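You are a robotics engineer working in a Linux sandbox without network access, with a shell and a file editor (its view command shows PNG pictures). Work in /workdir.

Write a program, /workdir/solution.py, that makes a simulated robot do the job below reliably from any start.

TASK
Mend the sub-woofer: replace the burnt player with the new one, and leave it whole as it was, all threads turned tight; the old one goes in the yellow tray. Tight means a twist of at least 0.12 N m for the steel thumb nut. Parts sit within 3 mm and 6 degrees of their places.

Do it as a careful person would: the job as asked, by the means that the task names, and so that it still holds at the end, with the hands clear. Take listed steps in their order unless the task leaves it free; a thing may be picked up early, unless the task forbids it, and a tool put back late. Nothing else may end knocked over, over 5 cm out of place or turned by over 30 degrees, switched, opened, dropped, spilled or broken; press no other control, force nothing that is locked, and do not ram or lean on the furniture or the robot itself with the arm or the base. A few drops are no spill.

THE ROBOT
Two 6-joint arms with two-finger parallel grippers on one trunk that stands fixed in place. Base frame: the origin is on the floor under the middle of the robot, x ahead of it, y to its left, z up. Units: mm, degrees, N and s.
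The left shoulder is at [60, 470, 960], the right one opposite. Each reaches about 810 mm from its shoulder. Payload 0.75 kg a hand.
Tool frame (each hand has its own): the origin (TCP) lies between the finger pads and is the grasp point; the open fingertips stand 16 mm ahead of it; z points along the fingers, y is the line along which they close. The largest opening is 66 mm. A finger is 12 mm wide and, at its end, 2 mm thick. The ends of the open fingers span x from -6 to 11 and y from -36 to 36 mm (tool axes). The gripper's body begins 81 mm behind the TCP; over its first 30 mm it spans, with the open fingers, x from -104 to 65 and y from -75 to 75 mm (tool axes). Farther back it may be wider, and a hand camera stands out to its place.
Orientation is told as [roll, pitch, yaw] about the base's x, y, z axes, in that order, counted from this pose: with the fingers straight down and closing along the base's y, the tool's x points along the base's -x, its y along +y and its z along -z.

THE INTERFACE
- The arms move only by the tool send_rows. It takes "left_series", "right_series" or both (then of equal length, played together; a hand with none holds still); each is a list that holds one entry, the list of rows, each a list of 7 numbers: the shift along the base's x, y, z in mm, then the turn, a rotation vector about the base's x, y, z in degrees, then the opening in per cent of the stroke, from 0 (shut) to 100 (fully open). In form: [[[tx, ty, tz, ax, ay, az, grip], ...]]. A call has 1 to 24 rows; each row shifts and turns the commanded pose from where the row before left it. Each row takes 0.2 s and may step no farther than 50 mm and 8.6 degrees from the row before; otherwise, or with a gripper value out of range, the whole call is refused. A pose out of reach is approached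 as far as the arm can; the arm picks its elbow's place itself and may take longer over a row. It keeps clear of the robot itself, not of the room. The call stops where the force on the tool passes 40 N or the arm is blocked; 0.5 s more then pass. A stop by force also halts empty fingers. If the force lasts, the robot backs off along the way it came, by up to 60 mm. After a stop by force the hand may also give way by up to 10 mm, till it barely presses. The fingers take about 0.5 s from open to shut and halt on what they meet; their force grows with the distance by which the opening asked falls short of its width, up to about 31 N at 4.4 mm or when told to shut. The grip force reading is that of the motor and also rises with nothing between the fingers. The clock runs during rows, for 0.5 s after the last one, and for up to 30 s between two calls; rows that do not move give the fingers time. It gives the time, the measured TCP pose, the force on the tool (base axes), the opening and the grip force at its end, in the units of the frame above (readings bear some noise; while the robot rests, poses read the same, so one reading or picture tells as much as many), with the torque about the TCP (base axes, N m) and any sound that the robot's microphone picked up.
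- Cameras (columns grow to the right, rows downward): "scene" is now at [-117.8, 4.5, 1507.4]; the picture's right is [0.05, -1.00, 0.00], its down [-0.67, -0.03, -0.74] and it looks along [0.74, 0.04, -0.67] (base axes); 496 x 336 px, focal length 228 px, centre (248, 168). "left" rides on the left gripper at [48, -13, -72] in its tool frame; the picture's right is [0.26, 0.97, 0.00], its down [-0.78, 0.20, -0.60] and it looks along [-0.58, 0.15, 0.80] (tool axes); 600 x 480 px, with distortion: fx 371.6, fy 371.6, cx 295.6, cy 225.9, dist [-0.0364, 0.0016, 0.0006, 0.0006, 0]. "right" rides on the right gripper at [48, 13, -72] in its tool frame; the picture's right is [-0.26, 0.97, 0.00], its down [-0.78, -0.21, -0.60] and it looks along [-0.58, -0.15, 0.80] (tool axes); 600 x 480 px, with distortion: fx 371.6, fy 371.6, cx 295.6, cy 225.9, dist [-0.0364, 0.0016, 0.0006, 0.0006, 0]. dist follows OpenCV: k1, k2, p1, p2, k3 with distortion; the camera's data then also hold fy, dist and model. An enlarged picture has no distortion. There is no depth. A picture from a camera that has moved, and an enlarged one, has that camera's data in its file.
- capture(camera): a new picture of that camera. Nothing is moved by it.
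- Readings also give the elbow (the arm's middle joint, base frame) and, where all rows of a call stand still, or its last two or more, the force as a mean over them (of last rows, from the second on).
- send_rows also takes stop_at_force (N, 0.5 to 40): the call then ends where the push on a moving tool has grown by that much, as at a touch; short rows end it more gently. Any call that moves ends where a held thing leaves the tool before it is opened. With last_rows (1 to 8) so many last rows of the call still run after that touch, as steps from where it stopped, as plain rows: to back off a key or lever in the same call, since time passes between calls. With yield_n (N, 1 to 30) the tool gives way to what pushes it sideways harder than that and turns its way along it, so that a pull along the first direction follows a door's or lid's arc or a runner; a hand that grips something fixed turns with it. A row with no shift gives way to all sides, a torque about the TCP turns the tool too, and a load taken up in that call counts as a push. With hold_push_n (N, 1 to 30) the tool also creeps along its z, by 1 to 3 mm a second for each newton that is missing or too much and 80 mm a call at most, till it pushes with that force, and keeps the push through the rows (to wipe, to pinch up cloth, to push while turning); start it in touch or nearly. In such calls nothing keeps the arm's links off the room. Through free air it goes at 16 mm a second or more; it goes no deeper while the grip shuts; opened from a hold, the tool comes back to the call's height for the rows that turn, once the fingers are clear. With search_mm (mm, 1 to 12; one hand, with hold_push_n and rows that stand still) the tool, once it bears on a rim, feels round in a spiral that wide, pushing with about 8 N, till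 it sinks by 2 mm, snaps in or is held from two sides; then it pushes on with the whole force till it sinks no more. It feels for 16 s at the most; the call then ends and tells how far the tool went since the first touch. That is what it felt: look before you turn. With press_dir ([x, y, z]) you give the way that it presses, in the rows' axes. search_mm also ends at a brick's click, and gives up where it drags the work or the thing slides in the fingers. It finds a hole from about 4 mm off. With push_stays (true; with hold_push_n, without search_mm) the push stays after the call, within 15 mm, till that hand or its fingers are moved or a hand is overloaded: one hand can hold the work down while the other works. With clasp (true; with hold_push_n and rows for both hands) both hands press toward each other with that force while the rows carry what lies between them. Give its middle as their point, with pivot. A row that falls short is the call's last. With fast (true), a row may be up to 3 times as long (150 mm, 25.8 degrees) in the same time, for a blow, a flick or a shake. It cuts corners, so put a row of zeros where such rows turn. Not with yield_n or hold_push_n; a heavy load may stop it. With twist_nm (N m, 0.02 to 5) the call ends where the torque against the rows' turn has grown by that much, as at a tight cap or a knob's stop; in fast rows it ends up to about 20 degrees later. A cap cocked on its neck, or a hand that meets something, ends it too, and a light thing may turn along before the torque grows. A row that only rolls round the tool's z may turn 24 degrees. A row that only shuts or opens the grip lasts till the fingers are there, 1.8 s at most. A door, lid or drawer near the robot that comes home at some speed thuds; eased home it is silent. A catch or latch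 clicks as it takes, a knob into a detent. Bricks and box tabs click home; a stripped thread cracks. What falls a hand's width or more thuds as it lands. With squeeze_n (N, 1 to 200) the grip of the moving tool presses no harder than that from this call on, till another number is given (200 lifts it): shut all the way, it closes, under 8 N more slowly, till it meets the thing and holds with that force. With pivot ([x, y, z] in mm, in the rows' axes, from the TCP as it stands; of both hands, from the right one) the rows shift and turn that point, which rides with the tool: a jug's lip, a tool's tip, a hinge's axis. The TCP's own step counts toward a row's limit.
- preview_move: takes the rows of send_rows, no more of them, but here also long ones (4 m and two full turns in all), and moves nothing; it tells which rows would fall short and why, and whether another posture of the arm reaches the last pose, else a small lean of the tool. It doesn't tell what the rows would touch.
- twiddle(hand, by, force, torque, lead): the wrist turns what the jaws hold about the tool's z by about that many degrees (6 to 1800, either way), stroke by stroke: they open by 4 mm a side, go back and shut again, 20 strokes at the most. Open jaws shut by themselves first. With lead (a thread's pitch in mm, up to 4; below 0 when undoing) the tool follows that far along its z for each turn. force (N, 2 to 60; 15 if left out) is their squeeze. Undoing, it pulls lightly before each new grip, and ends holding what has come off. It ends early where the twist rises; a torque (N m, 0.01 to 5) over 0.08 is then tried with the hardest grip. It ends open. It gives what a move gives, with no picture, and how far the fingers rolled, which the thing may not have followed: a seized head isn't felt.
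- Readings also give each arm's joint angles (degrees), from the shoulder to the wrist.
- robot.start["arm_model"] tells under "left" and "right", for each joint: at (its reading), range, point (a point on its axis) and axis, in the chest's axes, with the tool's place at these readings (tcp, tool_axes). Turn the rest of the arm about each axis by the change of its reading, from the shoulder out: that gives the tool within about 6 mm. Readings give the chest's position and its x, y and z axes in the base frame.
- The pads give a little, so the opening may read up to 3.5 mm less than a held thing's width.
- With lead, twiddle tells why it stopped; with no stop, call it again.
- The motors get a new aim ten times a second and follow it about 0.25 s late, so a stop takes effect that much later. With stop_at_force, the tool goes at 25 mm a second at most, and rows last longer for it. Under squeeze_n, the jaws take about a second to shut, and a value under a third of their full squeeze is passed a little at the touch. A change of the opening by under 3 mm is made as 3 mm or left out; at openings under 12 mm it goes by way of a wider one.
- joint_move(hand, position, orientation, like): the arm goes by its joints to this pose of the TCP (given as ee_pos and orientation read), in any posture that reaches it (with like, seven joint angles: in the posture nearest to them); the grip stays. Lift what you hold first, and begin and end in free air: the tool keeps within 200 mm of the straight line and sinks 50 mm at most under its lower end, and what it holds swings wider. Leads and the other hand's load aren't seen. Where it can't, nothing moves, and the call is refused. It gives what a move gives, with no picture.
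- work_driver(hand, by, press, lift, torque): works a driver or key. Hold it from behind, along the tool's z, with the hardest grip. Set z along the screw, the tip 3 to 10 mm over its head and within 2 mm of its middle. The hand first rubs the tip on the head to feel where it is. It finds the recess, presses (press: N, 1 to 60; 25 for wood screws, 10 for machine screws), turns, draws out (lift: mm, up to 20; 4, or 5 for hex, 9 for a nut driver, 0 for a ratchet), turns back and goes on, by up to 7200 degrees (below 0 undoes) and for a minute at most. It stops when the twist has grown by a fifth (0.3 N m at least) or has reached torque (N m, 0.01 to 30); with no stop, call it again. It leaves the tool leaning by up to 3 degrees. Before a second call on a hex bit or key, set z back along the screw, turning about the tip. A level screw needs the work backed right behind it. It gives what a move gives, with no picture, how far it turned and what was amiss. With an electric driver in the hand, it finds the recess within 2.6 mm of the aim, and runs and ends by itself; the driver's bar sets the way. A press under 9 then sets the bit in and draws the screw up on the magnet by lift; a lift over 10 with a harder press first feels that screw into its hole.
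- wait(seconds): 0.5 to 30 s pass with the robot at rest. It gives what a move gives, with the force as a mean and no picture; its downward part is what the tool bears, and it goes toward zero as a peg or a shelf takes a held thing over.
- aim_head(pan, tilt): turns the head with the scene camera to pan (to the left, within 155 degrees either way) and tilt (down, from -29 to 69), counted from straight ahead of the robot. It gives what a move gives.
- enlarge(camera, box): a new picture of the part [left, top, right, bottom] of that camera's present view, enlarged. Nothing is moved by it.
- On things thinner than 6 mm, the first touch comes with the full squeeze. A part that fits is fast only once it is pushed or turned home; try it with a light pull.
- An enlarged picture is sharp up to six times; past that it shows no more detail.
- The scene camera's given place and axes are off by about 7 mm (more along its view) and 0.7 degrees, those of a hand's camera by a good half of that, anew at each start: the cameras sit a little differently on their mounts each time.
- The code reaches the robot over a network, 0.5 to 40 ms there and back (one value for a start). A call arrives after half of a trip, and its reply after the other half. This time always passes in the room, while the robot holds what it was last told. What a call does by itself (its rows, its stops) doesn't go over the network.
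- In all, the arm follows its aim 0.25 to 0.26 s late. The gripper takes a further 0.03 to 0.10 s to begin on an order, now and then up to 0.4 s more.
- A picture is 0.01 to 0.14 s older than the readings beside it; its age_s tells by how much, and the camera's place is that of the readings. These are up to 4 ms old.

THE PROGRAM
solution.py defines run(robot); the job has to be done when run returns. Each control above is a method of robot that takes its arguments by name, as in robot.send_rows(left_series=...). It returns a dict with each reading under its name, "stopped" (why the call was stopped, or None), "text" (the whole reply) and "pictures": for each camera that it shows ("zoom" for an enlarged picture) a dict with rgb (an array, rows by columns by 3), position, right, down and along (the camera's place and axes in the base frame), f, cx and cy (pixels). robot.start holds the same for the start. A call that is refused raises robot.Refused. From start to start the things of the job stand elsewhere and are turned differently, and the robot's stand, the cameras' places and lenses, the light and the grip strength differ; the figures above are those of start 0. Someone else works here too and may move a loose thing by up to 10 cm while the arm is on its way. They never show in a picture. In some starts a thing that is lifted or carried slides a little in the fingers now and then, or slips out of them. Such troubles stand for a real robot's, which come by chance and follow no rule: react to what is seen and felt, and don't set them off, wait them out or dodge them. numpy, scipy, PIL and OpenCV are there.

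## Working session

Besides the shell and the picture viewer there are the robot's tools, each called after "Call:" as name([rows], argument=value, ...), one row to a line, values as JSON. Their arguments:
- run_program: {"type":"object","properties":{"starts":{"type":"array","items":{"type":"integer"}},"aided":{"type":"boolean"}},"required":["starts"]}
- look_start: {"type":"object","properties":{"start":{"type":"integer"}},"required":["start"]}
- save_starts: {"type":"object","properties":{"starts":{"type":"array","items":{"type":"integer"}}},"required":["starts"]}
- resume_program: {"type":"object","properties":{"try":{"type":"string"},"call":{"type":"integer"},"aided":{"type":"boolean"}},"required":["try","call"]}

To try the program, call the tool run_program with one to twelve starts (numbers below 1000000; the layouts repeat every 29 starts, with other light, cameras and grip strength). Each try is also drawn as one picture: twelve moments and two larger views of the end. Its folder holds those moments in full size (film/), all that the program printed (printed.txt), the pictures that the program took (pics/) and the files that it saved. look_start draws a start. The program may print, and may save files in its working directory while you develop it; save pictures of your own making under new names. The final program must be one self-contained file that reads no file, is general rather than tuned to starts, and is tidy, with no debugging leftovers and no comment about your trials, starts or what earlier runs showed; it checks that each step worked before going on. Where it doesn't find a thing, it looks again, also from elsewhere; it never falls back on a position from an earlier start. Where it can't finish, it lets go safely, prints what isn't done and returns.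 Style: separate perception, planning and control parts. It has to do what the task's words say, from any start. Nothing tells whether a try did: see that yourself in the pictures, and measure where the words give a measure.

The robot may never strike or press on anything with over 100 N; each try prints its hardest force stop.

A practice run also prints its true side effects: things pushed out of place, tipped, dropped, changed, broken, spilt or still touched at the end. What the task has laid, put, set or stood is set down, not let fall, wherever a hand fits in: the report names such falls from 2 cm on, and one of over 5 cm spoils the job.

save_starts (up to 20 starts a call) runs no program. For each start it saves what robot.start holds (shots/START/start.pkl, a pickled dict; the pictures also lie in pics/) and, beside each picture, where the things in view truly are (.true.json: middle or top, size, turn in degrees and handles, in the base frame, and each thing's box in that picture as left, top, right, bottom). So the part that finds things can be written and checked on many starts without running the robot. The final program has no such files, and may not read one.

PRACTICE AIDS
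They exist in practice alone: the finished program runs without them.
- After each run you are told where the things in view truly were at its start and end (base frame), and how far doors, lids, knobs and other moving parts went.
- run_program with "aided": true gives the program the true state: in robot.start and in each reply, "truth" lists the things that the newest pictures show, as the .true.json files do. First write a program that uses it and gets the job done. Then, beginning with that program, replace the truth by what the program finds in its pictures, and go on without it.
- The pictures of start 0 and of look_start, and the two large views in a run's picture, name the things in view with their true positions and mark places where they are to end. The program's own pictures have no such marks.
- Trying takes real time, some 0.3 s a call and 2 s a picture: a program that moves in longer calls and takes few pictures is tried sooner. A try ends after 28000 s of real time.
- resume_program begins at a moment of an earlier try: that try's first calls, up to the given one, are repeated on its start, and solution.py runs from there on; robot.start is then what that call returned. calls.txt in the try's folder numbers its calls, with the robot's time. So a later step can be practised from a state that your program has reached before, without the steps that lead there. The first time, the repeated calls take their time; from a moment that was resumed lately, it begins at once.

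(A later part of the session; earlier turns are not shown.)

```bash
cd /workdir && cat src/b_vision.py
```

```text
# ======================================================================================
# Perception: fitting edge models to pictures
# ======================================================================================

class View:
    """A picture with its camera. `read` is the camera's pose as told, `pose` as believed."""

    def __init__(self, picture):
        self.rgb = np.ascontiguousarray(picture["rgb"], np.uint8)
        self.height, self.width = self.rgb.shape[:2]
        self.focal = np.array([picture["f"], picture.get("fy", picture["f"])], float)
        self.centre = np.array([picture["cx"], picture["cy"]], float) - .5
        self.dist = np.array(picture.get("dist", np.zeros(5)), float)
        axes = np.column_stack([picture["right"], picture["down"], picture["along"]])
        self.read = pose(Rotation.from_matrix(axes).as_matrix(), picture["position"])
        self.pose = self.read
        self.screens = []  # (shape, pose in the camera) of things that hide others
        self.gradients = gradients(self.rgb, .8)
        self.white = float(np.percentile(self.rgb[::4, ::4].max(-1), 85))

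    def project(self, points):
        """Pixels of points that are given in the camera's frame."""
        flat = points[..., :2] / np.maximum(points[..., 2:], 1.)
        x, y = flat[..., 0], flat[..., 1]
        r2 = np.minimum(x * x + y * y, 3.)
        k1, k2, p1, p2, k3 = self.dist
        k = 1 + r2 * (k1 + r2 * (k2 + r2 * k3))
        return np.stack([x * k + 2 * p1 * x * y + p2 * (r2 + 2 * x * x),
                         y * k + p1 * (r2 + 2 * y * y) + 2 * p2 * x * y], -1) * self.focal + self.centre

    def pixels(self, points):
        """Pixels of points that are given in the world."""
        return self.project(apply(inv(self.pose), points))

    def rays(self, pixels):
        matrix = np.array([[self.focal[0], 0, self.centre[0]], [0, self.focal[1], self.centre[1]], [0, 0, 1]])
        flat = cv2.undistortPoints(np.asarray(pixels, float).reshape(-1, 1, 2), matrix, self.dist)
        return unit(np.c_[flat.reshape(-1, 2), np.ones(len(flat))])

    def inside(self, pixels, border=3):
        return (pixels > border).all(-1) & (pixels < np.array([self.width, self.height]) - 1 - border).all(-1)

    def screened(self, points):
        """Which points (camera frame) lie behind a known thing."""
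        hidden = np.zeros(len(points), bool)
        for shape, T in self.screens:
            back = inv(T)
            hidden |= shape.hides(apply(back, points), back[:3, 3])
        return hidden

    def behind(self, parts):
        """The view of what these parts don't hide."""
        view = copy(self)
        view.screens = self.screens + [(part.shape, inv(self.pose) @ part.pose) for part in parts]
        return view

    def silhouettes(self):
        """The view with no edges but those between dark things and bright ones."""
        view = copy(self)
        view.gradients = gradients(np.clip(self.rgb, .42 * self.white, .6 * self.white), .8)
        return view

    def overhead(self, xs, ys, level):
        """A level plane as seen from above (rows by ys, columns by xs), and where it is in sight."""
        x, y = np.meshgrid(xs, ys)
        points = apply(inv(self.pose), np.dstack([x, y, np.full(x.shape, level)]))
        pixels = self.project(points).astype(np.float32)
        crowding = (xs[1] - xs[0]) * self.focal[0] / max(np.median(points[..., 2]), 50)
        source = cv2.GaussianBlur(self.rgb, (0, 0), max(.4 * crowding, .3))
        sparse = points[::3, ::3]
        screened = self.screened(sparse.reshape(-1, 3)).reshape(sparse.shape[:2]).astype(np.uint8)
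        screened = cv2.resize(cv2.dilate(screened, np.ones((3, 3))), x.shape[::-1]) > 0
        return (cv2.remap(source, pixels, None, cv2.INTER_LINEAR, borderMode=cv2.BORDER_REPLICATE),
                self.inside(pixels) & (points[..., 2] > 15) & ~screened)


DARK, GREY, YELLOW, GREEN = range(4)


def colours(rgb, white):
    """How much, from 0 to 1, pixels are of each of the colours above."""
    red, green, blue = np.moveaxis(np.asarray(rgb, np.float32) + 1, -1, 0)
    most, least = np.maximum(np.maximum(red, green), blue), np.minimum(np.minimum(red, green), blue)
    return np.clip([(.84 - most / white) / .22, np.minimum((most / white - .32) / .25, (least / most - .74) / .08),
                    ((np.minimum(red, green) - blue) / most - .2) / .1,
                    (1 - np.maximum(red, blue) / green - .05) / .1], 0, 1)


def gradients(rgb, blur):
    smooth = cv2.GaussianBlur(rgb.astype(np.float32), (0, 0), blur)
    return cv2.Sobel(smooth, -1, 1, 0, scale=1 / 8), cv2.Sobel(smooth, -1, 0, 1, scale=1 / 8)


def edge_maps(rgb, cell):
    """Coarse maps of edge strength: 16 by the way to the bright side, then 8 for either side."""
    gx, gy = gradients(rgb, 1.1)
    channel = (gx * gx + gy * gy).argmax(-1)[..., None]
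    gx, gy = (np.take_along_axis(g, channel, -1)[..., 0] for g in (gx, gy))
    power, angle = gx * gx + gy * gy, np.arctan2(gy, gx)
    maps = []
    for sector in range(16):
        along = np.maximum(np.cos(angle - np.float32(sector * np.pi / 8)), 0)
        strength = cv2.dilate(power / (power + 16) * along ** 8, np.ones((cell | 1, cell | 1)))
        maps.append(cv2.GaussianBlur(strength, (0, 0), .6 * cell)[::cell, ::cell])
    return np.array(maps + [np.maximum(maps[k], maps[k + 8]) for k in range(8)])


class Shape:
    """A rigid thing: sampled edges, spots of known colour, and the solids that can hide them.

    An edge's sign is +1 where the inside of an outline is the brighter side, -1 where it is
    the darker one, and 0 where that depends on the light or the background."""

    def __init__(self, step):
        self.step = step
        self.points, self.tangents, self.signs = np.zeros((0, 3)), np.zeros((0, 3)), np.zeros(0)
        self.spots, self.tints = np.zeros((0, 3)), np.zeros(0, int)
        self.hulls, self.posts, self.flanks, self.corners, self.bores = [], [], [], [], []

    def _add(self, points, tangents, sign):
        self.points = np.r_[self.points, points]
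        self.tangents = np.r_[self.tangents, tangents]
        self.signs = np.r_[self.signs, np.broadcast_to(sign, len(points))]

    def line(self, start, end, sign=0):
        start, end = np.array(start, float), np.array(end, float)
        count = max(1, int(norm(end - start) / self.step))
        self._add(start + np.outer((np.arange(count) + .5) / count, end - start),
                  np.tile(unit(end - start), (count, 1)), sign)

    def rect(self, x0, x1, y0, y1, z, sign=0):
        corners = [(x0, y0, z), (x1, y0, z), (x1, y1, z), (x0, y1, z)]
        for k in range(4):
            self.line(corners[k - 1], corners[k], sign)

    def circle(self, x, y, z, radius, sign=0):
        cos, sin = ring(1, max(12, int(2 * np.pi * radius / self.step))).T
        self._add(np.c_[x + radius * cos, y + radius * sin, z + 0 * cos], np.c_[-sin, cos, 0 * cos], sign)

    def paint(self, tint, places, z):
        self.spots = np.r_[self.spots, np.c_[places, np.full(len(places), z)]]
        self.tints = np.r_[self.tints, [tint] * len(places)]

    def hull(self, normals, offsets):
        """A convex solid: all points p with normals @ p <= offsets."""
        self.hulls.append((np.array(normals, float), np.array(offsets, float) - .15))

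    def block(self, x0, x1, y0, y1, z0, z1):
        self.hull(np.r_[np.eye(3), -np.eye(3)], [x1, y1, z1, -x0, -y0, -z0])
        self.corners.append(grid((x0, x1), (y0, y1), (z0, z1)))

    def post(self, x, y, z0, z1, radius, sign=None):
        """An upright cylinder; given a sign, its two flanks count as edges."""
        self.posts.append((x, y, z0 + .15, z1 - .15, radius - .15))
        self.corners.append(np.array([(x + dx, y + dy, z) for dx, dy in ring(radius, 12) for z in (z0, z1)]))
        if sign is not None:
            self.flanks.append((x, y, z0, z1, radius, sign))

    def bore(self, x, y, z0, z1, radius):
        """An upright round hollow in the solids that is open at the top."""
        self.bores.append((x, y, z0, z1, radius))

    def join(self, other, place):
        x, y, z = place
        self._add(other.points + place, other.tangents, other.signs)
        self.corners += [corners + place for corners in other.corners]
        self.hulls += [(normals, offsets + normals @ place) for normals, offsets in other.hulls]
        self.posts += [tuple(np.add(post, (x, y, z, z, 0))) for post in other.posts]
        self.flanks += [tuple(np.add(flank, (x, y, z, z, 0, 0))) for flank in other.flanks]
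        return self

    def hides(self, points, eye):
        way = eye - points + 1e-7
        hidden = np.zeros(len(points), bool)
        for normals, offsets in self.hulls:
            speed = way @ normals.T
            when = (offsets - points @ normals.T) / speed
            hidden |= np.where(speed < 0, when, 0).max(1, initial=0) < np.where(speed > 0, when, 1).min(1, initial=1)
        for x, y, z0, z1, radius in self.posts:
            off = points[:, :2] - (x, y)
            a, b = (way[:, :2] ** 2).sum(1), (off * way[:, :2]).sum(1)
            root = np.sqrt(np.maximum(b * b - a * ((off * off).sum(1) - radius ** 2), 0))
            low, high = (z0 - points[:, 2]) / way[:, 2], (z1 - points[:, 2]) / way[:, 2]
            enter = np.maximum(np.maximum((-b - root) / a, np.minimum(low, high)), 0)
            hidden |= enter < np.minimum(np.minimum((-b + root) / a, np.maximum(low, high)), 1)
        for x, y, z0, z1, radius in self.bores:
            off = points[:, :2] - (x, y)
            ends = np.linalg.norm([off, off + way[:, :2] * (z1 - points[:, 2:]) / way[:, 2:]], axis=2)
            hidden &= (points[:, 2] < z0) | (ends.max(0) > radius)
        return hidden

    def edges(self, eye):
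        """Points, tangents and signs of the edges that can be seen from the eye."""
        points, tangents, signs = [self.points], [self.tangents], [self.signs]
        for x, y, z0, z1, radius, sign in self.flanks:
            away = eye[:2] - (x, y)
            if norm(away) < 1.3 * radius:
                continue
            count = max(2, int(1.5 * (z1 - z0) / self.step))
            heights = z0 + (z1 - z0) * (np.arange(count) + .5) / count
            for side in (-1, 1):
                angle = np.arctan2(away[1], away[0]) + side * np.arccos(radius / norm(away))
                points.append(np.outer(heights, UP) + (x + radius * np.cos(angle), y + radius * np.sin(angle), 0))
                tangents.append(np.tile(side * UP, (count, 1)))
                signs.append(np.full(count, sign))
        points, tangents, signs = map(np.concatenate, (points, tangents, signs))
        free = ~self.hides(points, eye)
        return points[free], tangents[free], signs[free]


class Fit:
    """A shape's pose in a camera, with how much of its outline the picture bears out."""

    def __init__(self, T, weights, covariance):
        self.T, self.covariance = T, covariance
        self.support, self.count = float(np.sum(weights)), len(weights)
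        self.merit = self.support / (self.count + 10)


def outline(view, shape, T):
    """The visible edge points of a shape at T: places in the camera, pixels, normals, signs."""
    points, tangents, signs = shape.edges(inv(T)[:3, 3])
    points, tangents = apply(T, points), tangents @ T[:3, :3].T
    pixels = view.project(points)
    along = unit(view.project(points + .1 * tangents) - pixels)
    keep = (points[:, 2] > 15) & view.inside(pixels) & ~view.screened(points)
    return points[keep], pixels[keep], np.c_[along[:, 1], -along[:, 0]][keep], signs[keep]


def nearest_edges(view, pixels, normals, signs, width):
    """For each edge point: how far along its normal the picture's edge lies, and a weight."""
    span, step = np.ceil(2.5 * width) + 1, .5 if width < 3 else 1.
    offsets = np.arange(-span, span + .1, step)
    at = (pixels[:, None] + offsets[None, :, None] * normals[:, None]).astype(np.float32)
    gx, gy = (cv2.remap(g, at[..., 0], at[..., 1], cv2.INTER_CUBIC) for g in view.gradients)
    nx, ny = normals[:, 0, None, None], normals[:, 1, None, None]
    across = gx * nx + gy * ny
    size = np.sqrt((across ** 2).mean(-1))
    parallel = np.sqrt(((gy * nx - gx * ny) ** 2).mean(-1)) < .5 * size + .5
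    valid = (parallel & (across.sum(-1) * signs[:, None] >= 0))[:, 1:-1]
    before, here, after = size[:, :-2], size[:, 1:-1], size[:, 2:]
    peak = valid & (here > before) & (here >= after) & (here > 1.5)
    distance = offsets[1:-1] + step * np.clip(
        .5 * (before - after) / np.minimum(before - 2 * here + after, -1e-6), -.5, .5)
    weight = peak * here ** 2 / (here ** 2 + 12.) * np.exp(-.5 * (distance / width) ** 2)
    best = np.arange(len(pixels)), (weight * np.sqrt(here)).argmax(1)
    return distance[best], weight[best]


def refine(view, shape, prior, frame, spread, start=None, widths=(6, 4, 3, 2, 1.5, 1, 1, 1)):
    """Fits a shape's pose in the camera. `spread` is the doubt about the prior pose: three
    shifts and three turns along the axes of `frame`, which is given in the camera too."""
    T = prior if start is None else start
    stiffness, back = np.asarray(spread, float) ** -2, inv(frame)
    for width in widths:
        points, pixels, normals, signs = outline(view, shape, T)
        if len(points) < 8:
            return Fit(T, [], np.diag(1 / stiffness))
        distance, weight = nearest_edges(view, pixels, normals, signs, width)
        change = back @ T @ inv(prior) @ frame
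        state = gap(change, np.eye(4))
        rates = np.stack([((view.project(points + .05 * frame[:3, k]) - pixels) * normals).sum(1) / .05
                          for k in range(3)], 1)
        jacobian = np.c_[rates, np.radians(np.cross(apply(back, points) - state[:3], rates))]
        trust = weight / (.35 * width ** 2 * max(1, weight.sum() / 60))
        information = jacobian.T @ (jacobian * trust[:, None]) + np.diag(stiffness)
        step = np.linalg.solve(information, jacobian.T @ (trust * distance) - stiffness * state)
        T = frame @ moved(change, step) @ back @ prior
    return Fit(T, weight, np.linalg.inv(information))


def sectors(normals, signs):
    """The index into the edge maps for each edge point."""
    normals = normals * np.where(signs < 0, -1, 1)[..., None]
    sector = np.round(np.arctan2(normals[..., 1], normals[..., 0]) * 8 / np.pi).astype(int) % 16
    return np.where(signs == 0, 16 + sector % 8, sector)


def thinned(count, most):
    return np.linspace(0, count - 1, min(count, most)).astype(int)


def swivel_guesses(view, shape, T, reach, rolls=(-5, 0, 5), keep=8, cell=3):
    """Poses of a shape that suit the picture if the camera looks up to `reach` pixels astray."""
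    _, pixels, normals, signs = outline(view, shape, T)
    if len(pixels) < 8:
        return []
    some = thinned(len(pixels), 300)
    pixels, normals, signs = pixels[some], normals[some], signs[some]
    cells, spare = int(reach / cell) + 1, 30
    maps = np.pad(edge_maps(view.rgb, cell), [(0, 0)] + [(cells + spare,) * 2] * 2, constant_values=.15)
    middle, peaks = pixels.mean(0), []
    for roll in rolls:
        R = turn(roll * UP)[:2, :2]
        corners = np.round(((pixels - middle) @ R.T + middle) / cell).astype(int) + spare
        score = sum(maps[k, y:y + 2 * cells + 1, x:x + 2 * cells + 1]
                    for k, (x, y) in zip(sectors(normals @ R.T, signs), corners))
        peaks += [(score[y, x], roll, (x - cells) * cell, (y - cells) * cell)
                  for y, x in np.argwhere(score >= cv2.dilate(score, np.ones((5, 5))))]
    guesses = []
    for _, roll, dx, dy in sorted(peaks, reverse=True)[:keep]:
        old, new = view.rays([middle, middle + (dx, dy)])
        guesses.append(pose(turn(np.degrees(np.cross(old, new))) @ turn(roll * old)) @ T)
    return guesses


def colour_match(view, shape, T):
    """How well the picture bears out the colours of a shape at T: the worst of them counts."""
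    points = apply(T, shape.spots)
    pixels = view.project(points)
    seen = view.inside(pixels) & ~view.screened(points) & ~shape.hides(shape.spots, inv(T)[:3, 3])
    if not seen.any():
        return 1.
    found = colours([cv2.getRectSubPix(view.rgb, (3, 3), tuple(map(float, pixel))).mean((0, 1))
                     for pixel in pixels[seen]], view.white)
    tints = shape.tints[seen]
    return min(1., min(float(found[tint, tints == tint].mean()) for tint in set(tints)) / .7)


class Stencil:
    """The edges and colours of a shape's upper face, to be slid over a picture as seen from above."""

    def __init__(self, view, shape, centre, radius, cell=3):
        face = max(np.unique(shape.points[:, 2]), key=lambda z: np.sum(np.abs(shape.points[:, 2] - z) < 1))
        some = np.flatnonzero(np.abs(shape.points[:, 2] - face) < 5)
        some, painted = some[thinned(len(some), 140)], np.abs(shape.spots[:, 2] - face) < 20
        self.marks = np.r_[shape.points[some], shape.spots[painted]]
        self.tangents, self.signs, self.tints = shape.tangents[some], shape.signs[some], shape.tints[painted]
        self.weights = np.r_[np.full(len(some), 1 / len(some)), np.full(painted.sum(), .6 / max(painted.sum(), 1))]
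        self.eye, self.face = view.pose[:3, 3] - centre, face

        extent = np.linalg.norm(self.marks[:, :2], axis=1).max()
        self.size = max(extent / 24, 1.2)  # of a cell, in mm
        self.cells, self.spare = int(radius / self.size) + 1, int(1.4 * extent / self.size)
        steps = np.arange(-(self.cells + self.spare) * cell, (self.cells + self.spare) * cell + 1) * self.size / cell
        rgb, seen = view.overhead(centre[0] + steps, centre[1] + steps, centre[2] + face)
        maps = np.r_[edge_maps(rgb, cell), colours(cv2.blur(rgb, (cell, cell))[::cell, ::cell], view.white)]
        maps[:, ~seen[::cell, ::cell]] = .15
        self.windows = np.lib.stride_tricks.sliding_window_view(maps.astype(np.float32), (2 * self.cells + 1,) * 2, (1, 2))

    def flattened(self, points):
        """Where the camera sees points on the level of the face."""
        return self.eye + (points - self.eye) * (self.face - self.eye[2]) / (points[:, 2:] - self.eye[2])

    def scores(self, R):
        """How well the shape, turned by R, suits each place."""
        marks, count = self.flattened(self.marks @ R.T), len(self.signs)
        along = self.flattened((self.marks[:count] + self.tangents) @ R.T) - marks[:count]
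        layers = np.r_[sectors(along[:, 1::-1] * (-1, 1), self.signs), 24 + self.tints]
        x, y = np.clip(np.round(marks[:, :2] / self.size).astype(int) + self.spare, 0, 2 * self.spare).T
        return np.tensordot(self.weights.astype(np.float32), self.windows[layers, y, x], 1)

    def place(self, cell):
        return np.r_[(np.array(cell[::-1]) - self.cells) * self.size, 0]


def overhead_guesses(view, shape, centre, radius, headings, keep=10):
    """Likely poses of a shape that stands on a level surface near the centre."""
    stencil = Stencil(view, shape, centre, radius)
    scores = np.array([stencil.scores(turn(angle * UP)) for angle in headings])
    best = scores.max(0)
    peaks = sorted(np.argwhere(best >= cv2.dilate(best, np.ones((7, 7)))), key=lambda at: -best[tuple(at)])
    return [shift(*centre + stencil.place((y, x))) @ spin(headings[scores[:, y, x].argmax()]) for y, x in peaks[:keep]]


def guesses_near(view, shape, T):
    """Likely poses of a shape that lies within a centimetre of T, and slopes like it."""
    guesses = overhead_guesses(view, shape, T[:3, 3], 10, heading(T) + np.arange(-8, 9, 4), 3)
    return [guess @ slope(T) for guess in guesses + [shift(*aside) @ level(T) for aside in grid((0, -4, 4), (0, -4, 4))]]


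def askew_guesses(view, shape, centres, radius, headings, keep=150):
    """Likely poses of a flat shape that lies askew near one of the centres."""
    found = []
    for centre in centres:
        stencil = Stencil(view, shape, centre, radius)
        for roll, pitch in grid(np.arange(-60, 61, 15), np.arange(-30, 31, 15)):
            peaks = []
            for R in Rotation.from_euler("xyz", grid([roll], [pitch], headings), degrees=True).as_matrix():
                if R[:, 2] @ unit(stencil.eye) > .45:
                    scores = stencil.scores(R)
                    peaks.append((scores.max(), stencil, R, centre + stencil.place(divmod(scores.argmax(), len(scores)))))
            found += sorted(peaks, key=lambda peak: -peak[0])[:2]
    guesses = []
    for _, stencil, R, place in sorted(found, key=lambda peak: -peak[0])[:keep]:
        seen, T = apply(inv(view.pose), place + stencil.flattened(stencil.marks @ R.T)), inv(view.pose) @ pose(R, place)
        rotation, place = cv2.solvePnPRefineLM(stencil.marks, seen[:, :2] / seen[:, 2:], np.eye(3), None,
                                               np.radians(rotvec(T)), T[:3, 3].copy())
        guesses.append(view.pose @ pose(turn(np.degrees(rotation.ravel())), place.ravel()))
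    return guesses


def best_standing(view, shape, guesses, rise=2., lean=.7):
    """Refines guesses of where a shape stands; gives the best one's score, from 0 to 1, and pose."""
    best, back = (0., None), inv(view.pose)
    for guess in guesses:
        fit = refine(view, shape, back @ guess, back @ shift(*guess[:3, 3]), (10, 10, rise, lean, lean, 10),
                     widths=(4, 3, 2, 1.5, 1, 1))
        score = fit.support / (fit.count + .1 * len(shape.points)) * colour_match(view, shape, fit.T)
        if score > best[0]:
            best = score, view.pose @ fit.T
    return best


def fit_fingers(views, shapes, told):
    """Fits the tool's pose in its camera to the fingers at several openings; gives a score and the pose."""
    def fit_all(views, T, widths):
        merits = []
        for view, shape in zip(views, shapes):
            fit = refine(view, shape, told, np.eye(4), (4, 4, 4, .4, .4, .4), T, widths)
            T, widths, merits = fit.T, widths[-3:], merits + [fit.merit]
        return np.mean(merits), T

    plain = [view.silhouettes() for view in views]
    score, T = max((fit_all(plain, told @ shift(*start), (12, 8, 6, 4, 3, 2, 1.5, 1.5))
                    for start in grid(*[(0, -6, 6)] * 3)), key=lambda found: found[0])
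    return score, fit_all(views, T, (1.5, 1, 1, 1))[1]
```

```bash
cd /workdir && cat src/d_world.py src/h_hand.py; cat exp/fd.py; cat tools/fd.py; cat tools/ed.py
```

```text
# ======================================================================================
# The world as it is believed to be
# ======================================================================================

class Mishap(Exception):
    """A step did not go as expected."""


class NoRoom(Mishap):
    """No place was found for a thing, or no way to get it there."""


class Lost(Mishap):
    """A thing is not where it was believed to be."""

    def __init__(self, part):
        super().__init__(f"the {part.name} is not where it was expected")
        self.part = part


class Part:
    """A loose thing, where it is, and how it is handled.

    It stands on the table or rides on a carrier: the sub-woofer or a hand. `hold` is the place
    of the fingertips on it, `width` the opening read there, `closings` the headings of the hand.
    It meets its mates `depth` above its `seat`, and if it is `plumb`, only an upright hand gets it on and off.
    The fingers shut no farther than `clench`, so that they pinch nothing else if it slips."""

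    def __init__(self, name, shape, seat=(0, 0, 0), hold=(0, 0, 0), width=0., depth=0.,
                 closings=(0, 180), plumb=True, period=360, clearance=16, clench=0.):
        self.name, self.shape, self.seat = name, shape, shift(*seat)
        self.hold, self.width, self.depth = np.array(hold, float), width, depth
        self.closings, self.plumb = closings, plumb
        self.period = period  # it looks the same after this turn; 0 if it is round
        corners = np.concatenate(shape.corners)
        self.half, self.height = np.abs(corners[:, :2]).max(0), corners[:, 2].max()
        self.gape = min(width + clearance, 66.)
        self.clench = clench
        self.carrier, self.local, self.seated = None, None, False
        self.leg, self.gripped = None, None  # the plan by which it was last taken, and its pose in the tool then

    @property
    def pose(self):
        return self.local if self.carrier is None else self.carrier.pose @ self.local

    @property
    def held(self):
        return self.carrier is not None and not isinstance(self.carrier, Part)

    @property
    def proud(self):
        """How far a seated part still is from being home."""
        return self.local[2, 3] - self.seat[2, 3]

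    def place(self, T, carrier=None):
        self.local = T if carrier is None else inv(carrier.pose) @ T
        self.carrier, self.seated = carrier, False


class Woofer(Part):
    """The cabinet. Its place is part of the calibration, as the arms are gauged against it."""

    def __init__(self, calibration):
        super().__init__("sub-woofer", cabinet_shape(), hold=(*PORT, 143.3), width=57.4,
                         closings=range(0, 360, 10))
        self.calibration = calibration

    @property
    def pose(self):
        return self.calibration.box()

    @contextmanager
    def supposed_at(self, T):
        believed = self.calibration.state.copy()
        self.calibration.state[-4:-2] = T[:2, 3]
        try:
            yield
        finally:
            self.calibration.state = believed


class Bench:
    """All the things of the job."""

    def __init__(self, calibration):
        self.woofer = Woofer(calibration)
        self.knobs = [Part(f"knob {n + 1}", knob_shape(), (*at, 143), (0, 0, 4), 17.1, 11, period=0)
                      for n, at in enumerate(SHAFTS)]
        self.panel = Part("face panel", panel_shape(), (0, 0, DECK), (*PORT, 32.3), 57.4, 15, (90, 270))
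        self.nuts = [Part(f"thumb nut {n + 1}", nut_shape(), (*at, 125), (0, 0, 4), 19.4, 11, period=0)
                     for n, at in enumerate(STUDS)]
        self.frame = Part("clamp frame", frame_shape(), (*CRADLE, 119), (0, 0, .8), 36.8, 24, period=180,
                          clearance=8.5, clench=27)
        self.old, self.new = (Part(name, player_shape(new), (*CRADLE, DECK), (0, 0, 16), 20.9, 4, plumb=False)
                              for name, new in (("burnt player", False), ("new player", True)))
        self.tray = Part("yellow tray", tray_shape(), period=180)
        self.parts = [*self.knobs, self.panel, *self.nuts, self.frame, self.old]
        for part in self.parts:
            self.seat(part)
        self.parts += [self.new, self.tray]
        self.flat = [self.panel, self.frame]
        self.ground = None  # a map of the table and of what else stands on it

    @property
    def table(self):
        return self.woofer.pose[2, 3]

    def seat(self, part, proud=0.):
        part.carrier, part.local, part.seated = self.woofer, shift(z=proud) @ part.seat, True

    def floors(self, part):
        """The heights over the table at which a part may have come to stand."""
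        if part in (self.tray, self.panel) or self.ground is None:
            return [0]
        return [0, PANEL_TOP] if self.panel.seated else [0, DECK, PANEL_TOP - DECK]

    def footing(self, part):
        """A part's place, at the height of what it stands on."""
        x, y, z = part.pose[:3, 3]
        return np.array([x, y, min(self.table + np.array(self.floors(part)), key=lambda floor: abs(floor - z))])

    def on_table(self, part):
        return part.carrier is None and tilt(part.pose) < 8 and part.pose[2, 3] < self.table + 12

    def off_seat(self, part, T=None):
        """The shift and the turn by which a part, or a pose of it, is out of its seat."""
        return gap(part.pose if T is None else T, self.woofer.pose @ part.seat)

    def assembly(self):
        """The cabinet with the parts that are in their seats, as one shape."""
        shape = Shape(2.).join(self.woofer.shape, (0, 0, 0))
        for part in self.parts:
            if part.seated:
                shape.join(part.shape, part.local[:3, 3])
        return shape

    def resting(self, but=None):
        """The things whose place is known and that no hand holds."""
        return [thing for thing in (self.woofer, *self.parts) if thing is not but and thing.pose is not None
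                and (thing.carrier is None or thing.carrier is self.woofer and but is not self.woofer)]


# ======================================================================================
# Control: one hand
# ======================================================================================

STILL = np.zeros(6)


class Hand:
    """The joints are soft and sticky. The tool stops at a repeatable place only if it comes down
    to it the same way each time, and it follows small shifts much better than small turns."""
    STROKE = 66.
    STIFFNESS = np.array([43, 265, 227, 78, 37, 10.])  # of the joints, in N m for a radian
    SAG, DRAG = 5., 12.  # the loads, in N, by which the tool hangs under its aim at rest, and going up
    ROLL_FRICTION = .04  # N m

    def __init__(self, robot, side, calibration):
        self.robot, self.side, self.calibration = robot, side, calibration
        self.arm = calibration.arms[side]
        self.note(robot.start)
        self.told_mount = inv(self.arm.tool) @ View(robot.start["pictures"][side]).read
        calibration.mounts[side] = self.told_mount
        self.grip, self.load, self.sounds = 100., None, ""
        self.aim = moved(self.read, self.SAG * self.give())  # the pose that the rows have commanded
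        self.free_lag = STILL  # how the aim differed from the tool when that last came down in free air
        self.slanted = 0.  # the strain that the aim is set aside for

    # ---- readings

    def note(self, reply):
        angles = reply[self.side + "_orientation"]
        self.read = pose(Rotation.from_euler("xyz", angles, degrees=True).as_matrix() @ FINGERS_DOWN,
                         reply[self.side + "_ee_pos"])
        self.joints = np.array(reply[self.side + "_joint angles"], float)[Kinematics.MOVING]
        self.opening = float(reply[self.side + "_grip_width"])
        self.force = np.array(reply.get(self.side + "_mean force", reply[self.side + "_force"]), float)
        self.twist = -self.read[:3, 2] @ reply[self.side + "_torque"] - self.ROLL_FRICTION  # against a clockwise turn

    @property
    def pose(self):
        return self.calibration.tool(self.side, self.read, self.joints)

    @property
    def strain(self):
        """How far the aim pulls upward on the tool, in mm."""
        return self.aim[2, 3] - self.read[2, 3] - self.free_lag[2]

    def give(self):
        """How the aim has to leave the tool for each newton of a plumb pull."""
        J = self.arm.jacobian(self.joints)
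        return J @ np.degrees(np.degrees(J[2]) / 1000 / self.STIFFNESS)

    def miss(self, goal):
        """The way from the fingertips, or from the foot of their load, to where they are at the goal."""
        point = self.load.local[:3, 3] if self.load else TIP * UP
        return apply(goal, point) - apply(self.pose, point)

    def reading_for(self, goal):
        """What the tool will read when it truly is at the goal."""
        joints = self.joints.copy()
        for waypoint in route(self.arm, self.read, goal, 0)[3::4]:
            joints = self.arm.solve(waypoint, joints)
        read = goal
        for _ in range(3):
            joints = self.arm.solve(within_reach(self.arm, read), joints)
            read = read @ inv(self.calibration.tool(self.side, read, joints)) @ goal
        return within_reach(self.arm, read)

    # ---- moves through free air

    def send(self, steps, grips=None):
        grips = [self.grip] * len(steps) if grips is None else grips
        rows = [[float(value) for value in step] + [float(grip)] for step, grip in zip(steps, grips)]
        self.grip = grips[-1]
        for first in range(0, len(rows), 24):
            try:
                reply = self.robot.send_rows(**{self.side + "_series": [rows[first:first + 24]]})
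            except self.robot.Refused as refusal:
                raise Mishap(f"a move was refused: {refusal}") from refusal
            self.note(reply)
            self.sounds += " ".join(line for line in reply["text"].splitlines() if line.startswith("heard"))
            short = re.search(r"row (\d+).*short by", reply["text"])
            for step in steps[first:first + (int(short[1]) - 1 if short else 24)]:
                self.aim = moved(self.aim, step)
            if reply["stopped"]:
                self.aim, self.free_lag, self.slanted = pose(self.aim[:3, :3], self.read[:3, 3]), STILL, 0.
                if norm(gap(self.aim, self.read)) > 3:
                    self.aim = self.read
            if self.load and self.opening < self.load.width - 6:
                part, self.load = self.load, None
                part.place(part.pose)
                raise Lost(part)
            if reply["stopped"] or short:
                raise Mishap(reply["stopped"] or "a move fell short")

    def follow(self, aims, pause=1):
        aims = [self.aim] + aims
        self.send([step for here, there in zip(aims, aims[1:]) for step in split(gap(there, here), 48)] + [STILL] * pause)

    def run_up(self, aim):
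        """The pose over an aim from which every joint takes up its play on the way down."""
        outward = self.arm.outward(aim[:3, 3])
        return within_reach(self.arm, shift(*(25 * UP - 2 * outward + 3 * np.cross(UP, outward))) @ aim, 2)

    def come_down(self, way, aim):
        self.follow(way + [moved(aim, gap(way[-1], aim) * share) for share in (1, .6, .25, 0)], 2)
        self.free_lag, self.slanted = gap(self.aim, self.read), 0.

    def travel(self, goal, via=()):
        """Goes to a pose by way of others, at a height at which hand and load pass over everything."""
        hanging = TIP
        if self.load:
            hanging = max(TIP, self.pose[2, 3] - apply(self.load.pose, np.concatenate(self.load.shape.corners))[:, 2].min())
        height = self.calibration.box()[2, 3] + CRUISE + hanging + self.read[2, 3] - self.pose[2, 3] + 10
        change = gap(goal, self.pose)
        if norm(change[:2]) < 8 and norm(change[3:]) < 8:
            height = 0
        aim = self.reading_for(goal)
        stops = [self.aim, *[shift(z=height - T[2, 3]) @ T for T in map(self.reading_for, via)], self.run_up(aim)]
        self.come_down([T for here, there in zip(stops, stops[1:]) for T in route(self.arm, here, there, height)], aim)

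    def settle(self, goal, across=.5, along=1.5):
        """Comes down to a nearby goal again and again, with a better aim each time, till it is there.
        The landings scatter, so it gets less choosy as it goes on."""
        wanted = self.reading_for(goal)
        for attempt in range(11):
            miss, twist, leeway = self.miss(goal), gap(wanted, self.read)[3:], .12 * attempt
            askew = attempt < 3 and (norm(twist[:2]) > 1.2 or abs(twist[2]) > .7)
            if attempt and self.force[2] > 7:
                if miss[2] < -3.5:
                    raise Mishap(f"something is in the way of the {self.side} hand")
                goal = shift(z=-miss[2]) @ goal
                miss[2] = (self.force[2] - 5) / 3
            if attempt and not askew and norm(miss[:2]) < across + leeway and abs(miss[2]) < along + leeway:
                return
            aim = moved(self.aim, gap(wanted, self.read)) if askew else shift(*miss * max(1 - attempt / 6, .4)) @ self.aim
            aim = within_reach(self.arm, aim, 3)
            top = self.run_up(aim)
            self.come_down([moved(self.aim, gap(top, self.aim) / 2), top], aim)
        for _ in range(8):
            if abs(self.miss(goal)[2]) > along + 1:
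                self.inch(np.clip(self.miss(goal)[2], -3, 4), goal)

    def glide(self, goal):
        """Goes straight to a nearby place without turning."""
        start = apply(self.pose, TIP * UP)
        for point in np.linspace(start, start + self.miss(goal), int(norm(self.miss(goal)) / 25) + 2)[1:]:
            self.send(split(np.r_[point - apply(self.pose, TIP * UP), 0, 0, 0], 10) + [STILL])

    def rise(self, height):
        strain = self.DRAG * self.give()[2]
        start = moved(self.aim, self.slant(strain) + np.r_[0, 0, max(strain - self.strain, 0), 0, 0, 0])
        self.follow([within_reach(self.arm, shift(z=z) @ start, 3) for z in np.linspace(0, height, int(height / 8) + 2)])

    def withdraw(self):
        """Lets go of what it isn't carrying, and rises clear of the work."""
        if not self.load and self.grip * self.STROKE / 100 < max(self.opening - 2, 1):
            self.ease()
            self.set_grip(self.opening + 10)
        depth = self.calibration.box()[2, 3] + CRUISE + TIP - self.pose[2, 3]
        if depth > 0:
            self.rise(min(depth, 45))
        self.restate_aim()

    def restate_aim(self):
        """Rows only tell changes, and a stop leaves the commanded pose in doubt; this makes it known."""
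        angles = Rotation.from_matrix(self.aim[:3, :3] @ FINGERS_DOWN).as_euler("xyz", degrees=True)
        with suppress(self.robot.Refused):
            self.note(self.robot.joint_move(hand=self.side, position=self.aim[:3, 3].tolist(), orientation=angles.tolist(),
                                            like=np.insert(self.joints, 2, 0).tolist()))

    def retire(self):
        """Goes out of the way of the other arm and of the scene camera."""
        side = np.sign(self.arm.shoulder[1])
        goal = pose(FINGERS_DOWN, self.arm.shoulder + (190, -40 * side, 130))
        if norm(gap(goal, self.pose)[:3]) > 40:
            self.travel(goal)

    # ---- moves in touch

        self.send([STILL], [float(np.clip(100 * opening / self.STROKE, 0, 100))])

    def slant(self, strain):
        """The step aside that makes a plumb force of a strain."""
        give, change, self.slanted = self.give(), strain - self.slanted, strain
        return change * give / give[2] * (1, 1, 0, 1, 1, 1)

    def ease(self, lift=SAG):
        """Takes back what the hand presses or pulls with. With no lift, it just stays in touch."""
        self.slanted = lift * self.give()[2]
        self.send(split(self.free_lag + lift * self.give() - gap(self.aim, self.read), 8) + [STILL])

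    def inch(self, height, toward=None):
        """A short step up or down, steered toward the plumb line through a pose unless that strains the elbow."""
        aside = np.zeros(2) if toward is None else np.clip(.6 * self.miss(toward)[:2], -1, 1)
        outward = self.arm.outward(self.read[:3, 3])[:2]
        push = self.force[:2] @ outward
        if abs(push) > 14:
            aside += outward * (push / 40 - aside @ outward)
        strain = self.strain + height / 2 if abs(self.strain) > 3 or height > 0 else 0
        self.send([np.r_[aside, height, 0, 0, 0] + self.slant(strain), STILL])

    def sink(self, goal, steer_above=0.):
        """Goes down over the goal till it bears lightly, or is 8 mm under it; gives the height left."""
        drag, self.sounds = np.clip(self.force[2], 2, 6), ""
        for _ in range(30):
            height = -self.miss(goal)[2]
            if self.force[2] > drag + 4 or self.strain < -8 or height < -8:
                break
            self.inch(-4 if height > 6 else -2.5, goal if height > steer_above and self.strain > -3 else None)
        return -self.miss(goal)[2]

    def press(self, force):
        """Presses down with up to that force; tells whether something has snapped home."""
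        while self.force[2] < force and norm(self.force) < 35 and self.strain > -60 and "snap" not in self.sounds:
            self.inch(-3 if self.force[2] < 24 else -1.5)
        return "snap" in self.sounds

    def pull(self, height, force, yielding=2.5):
        """Draws straight up with up to that force; tells whether the thing has come free by that height.
        It eases off where more than the thing's own weight has come along by `yielding` mm."""
        start, self.sounds = self.pose, ""
        self.ease()
        while self.force[2] > -force and self.strain < 75:
            self.inch(3, start)
            risen = -self.miss(start)[2]
            if self.force[2] < -11 and "pop" not in self.sounds:
                if risen > yielding:
                    break
            elif risen >= height:
                return True
        self.ease()
        return "pop" in self.sounds

    def bear_down(self, force):
        """Presses on what the fingertips touch with about that force, or as hard as the arm gets to."""
        with suppress(Mishap):
            for _ in range(10):
                if self.force[2] < force - 2:
                    self.send(split(-min(force - self.force[2], 7) * self.give(), 8) + [STILL] * 2)

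    def lift_off(self, goal):
        """Leaves what it bears on till it is as high as the goal; a stretched arm trails far behind its aim."""
        self.ease()
        for _ in range(12):
            if self.miss(goal)[2] > 0:
                self.inch(5, goal)

    def drag(self, goal):
        """Takes what it grips along over the table. Across the arm, the aim has to run far ahead for that."""
        way = unit(self.miss(goal) * (1, 1, 0))
        for _ in range(60):
            miss, across = self.miss(goal) * (1, 1, 0), np.cross(UP, self.arm.outward(self.read[:3, 3]))
            if miss @ way < 3:
                return
            if norm(self.force[:2]) > 28 or norm(gap(self.aim, self.read)[:2]) > 70:
                break
            step = .4 * (miss - way * (miss @ way)) + way * min(miss @ way, 6)
            step += across * (step @ across) + UP * np.clip((self.SAG + 1) * self.give()[2] - self.strain, -5, 5)
            self.send(split(np.r_[step, gap(goal, self.pose)[3:] * (.3, .3, .6)], 5))
        raise Mishap("what the hand drags is stuck")

    def stroke(self, angle, end, count=1, shares=(.5, .5, 0)):
        """Opens, rolls back by the angle, grips and turns by these shares of it toward the pose `end`.
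        Angles run anticlockwise from above. Along the closing line the aim follows the force, not the eye."""
        miss, askew, closing = self.miss(end), gap(end, self.pose)[3:], self.pose[:3, 1]
        outward, push = self.arm.outward(self.read[:3, 3]), self.force * (1, 1, 0) * min(1, 8 / norm(self.force + 1e-6))
        push -= outward * (push @ outward) * (1 - np.sqrt(np.clip(self.arm.slack(self.read) / 150, 0, 1)))
        miss = .5 * (miss - closing * (miss @ closing)) + .07 * push
        fix = np.r_[np.clip(miss, -4, 4), np.clip(.5 * askew, -3, 3) * (norm(askew) > 1.5)]
        roll = np.r_[0, 0, 0, -moved(self.aim, fix)[:3, 2] * angle]
        steps = [share * roll for share in (0, 0, -.5, -.5, 0, *shares)] * count
        steps[1] = fix
        self.send(steps, ([100 * 28 / self.STROKE] * 4 + [0.] * (1 + len(shares))) * count)

    def wind(self, angle, notable):
        """Rolls clockwise by a small angle; gives the twist that the gripped thing then takes.
        A notable twist is the mean of several readings."""
        self.send([np.r_[0, 0, 0, self.aim[:3, 2] * angle]])
        twists = [self.twist]
        while len(twists) < 6 and np.mean(twists) > notable - .03 / len(twists):
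            self.send([STILL])
            twists.append(self.twist)
        return np.mean(twists)


def split(six, pace):
    """A move as rows of at most that many mm, and of a turn that a row allows."""
    count = int(max(1, np.ceil(norm(six[:3]) / pace), np.ceil(norm(six[3:]) / 8.4)))
    return [six / count] * count


STOP=8; RNG=np.random.default_rng(); ARMED=[]; TRIES=[]
_print=print
def print(*a,**k):
    if 'file' not in k and str(a[0]).startswith('Trying again'): TRIES.append(a[0][14:].replace('the clamp frame','F').replace('is not where it was expected','lost').replace('something is in the way of the left hand','way').rstrip('.'))
    else: _print(*a,**k)
def after(job):
    for n in range(3):
        for tag,step,args in (('8',job.remove_frame,()),('11',job.insert,(job.bench.frame,))):
            CTX.append(tag); say('STEP cycle',tag); ARMED[:]=[1]; TRIES.clear()
            try: job.attempt(step,*args)
            finally: _print(PX.n,'s'+tag,*TRIES,sep='|')
    _print('cycles done')
@hook(Hand,'come_down')
def _(f,h,way,aim):
    if h.load and ARMED and len(way)>4:
        ARMED.clear(); c=[i for i in range(len(way)-1) if norm(gap(way[i+1],way[i])[:2])>8] or [0]
        i=RNG.choice(c) if RNG.random()<.7 else RNG.choice(len(way)-1); u=RNG.random()
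        aims=[h.aim]+list(way[:i+1])+[moved(way[i],u*gap(way[i+1],way[i]))]; steps=[s for a,b in zip(aims,aims[1:]) for s in split(gap(b,a),48)]
        g=h.grip; say('DROP'); h.send(steps[:-3],[g]*len(steps[:-3])) if len(steps)>19 else None
        steps=steps[-3:] if len(steps)>19 else steps
        o=min(100,(h.opening+5)/.66); h.send(steps+[STILL]*4,[g]*(len(steps)-1)+[o]*2+[g]*3)
    return f(h,way,aim)
@hook(Eyes,'find_again')
def _(f,s,p):
    try: f(s,p)
    finally:
        t=[t for t in PX.truth or [] if p.name[-5:] in t['name'] and 'centre' in t]; B=inv(s.bench.woofer.pose)
        if p in s.bench.flat: say('found',apply(B@p.pose,p.height/2*UP).round(),rotvec(slope(p.pose))[:2].round(),round(heading(B@p.pose)),'true',*[(apply(B,t['centre']).round(),t.get('tilt')) for t in t])
_run=run
def run(robot):
    _run(robot); raise SystemExit('dev')
_say=say
def say(*a):
    if 'MISHAP' in str(a[0]): print('%4d %4.0f'%(PX.n,PX.t),*a,file=FULL,flush=True)
    else: _say(*a)
import re,sys,glob
for r in sorted(glob.glob('runs/%s_*'%sys.argv[1])):
    L=open(r+'/full.txt').read().split('STEP cycle')[1:]; rows={int(l.split()[0]):l for l in open(r+'/rows.txt')}
    for k,c in enumerate(L):
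        m=re.search(r'(\d+) +\d+ +\*\* MISHAP the clamp frame is not where',c); f=re.findall(r'found (\[.*?\]) (\[.*?\]) (\S+) true ?(.*)',c)
        if not m: continue
        tip=re.search(r'tip (\[.*?\])',rows[int(m[1])])[1]; q=lambda s:[round(float(v)) for v in re.findall(r'-?[\d.]+',s)]
        t=next((x[3] for x in f if x[3]),'')
        print(r[-4:],c.split()[0],'drop',q(tip),'true',q(t),'seen',*[q(' '.join(x[:3])) for x in f[:1]],'mishaps',c.count('MISHAP')+c.count('no room')-1,'' if k<len(L)-1 or 'cycles done' in open(r+'/printed.txt').read() else 'FAILED')
def sub(f,a,b):
    f='/workdir/'+(f if '/' in f else 'src/'+f+'.py'); s=open(f).read(); assert a in s,(f,a); open(f,'w').write(s.replace(a,b,1))
def cut(f,a,z,b):
    f='/workdir/'+(f if '/' in f else 'src/'+f+'.py'); s=open(f).read(); i=s.index(a); j=s.index(z,i) if z else len(s); open(f,'w').write(s[:i]+b+s[j:])
```

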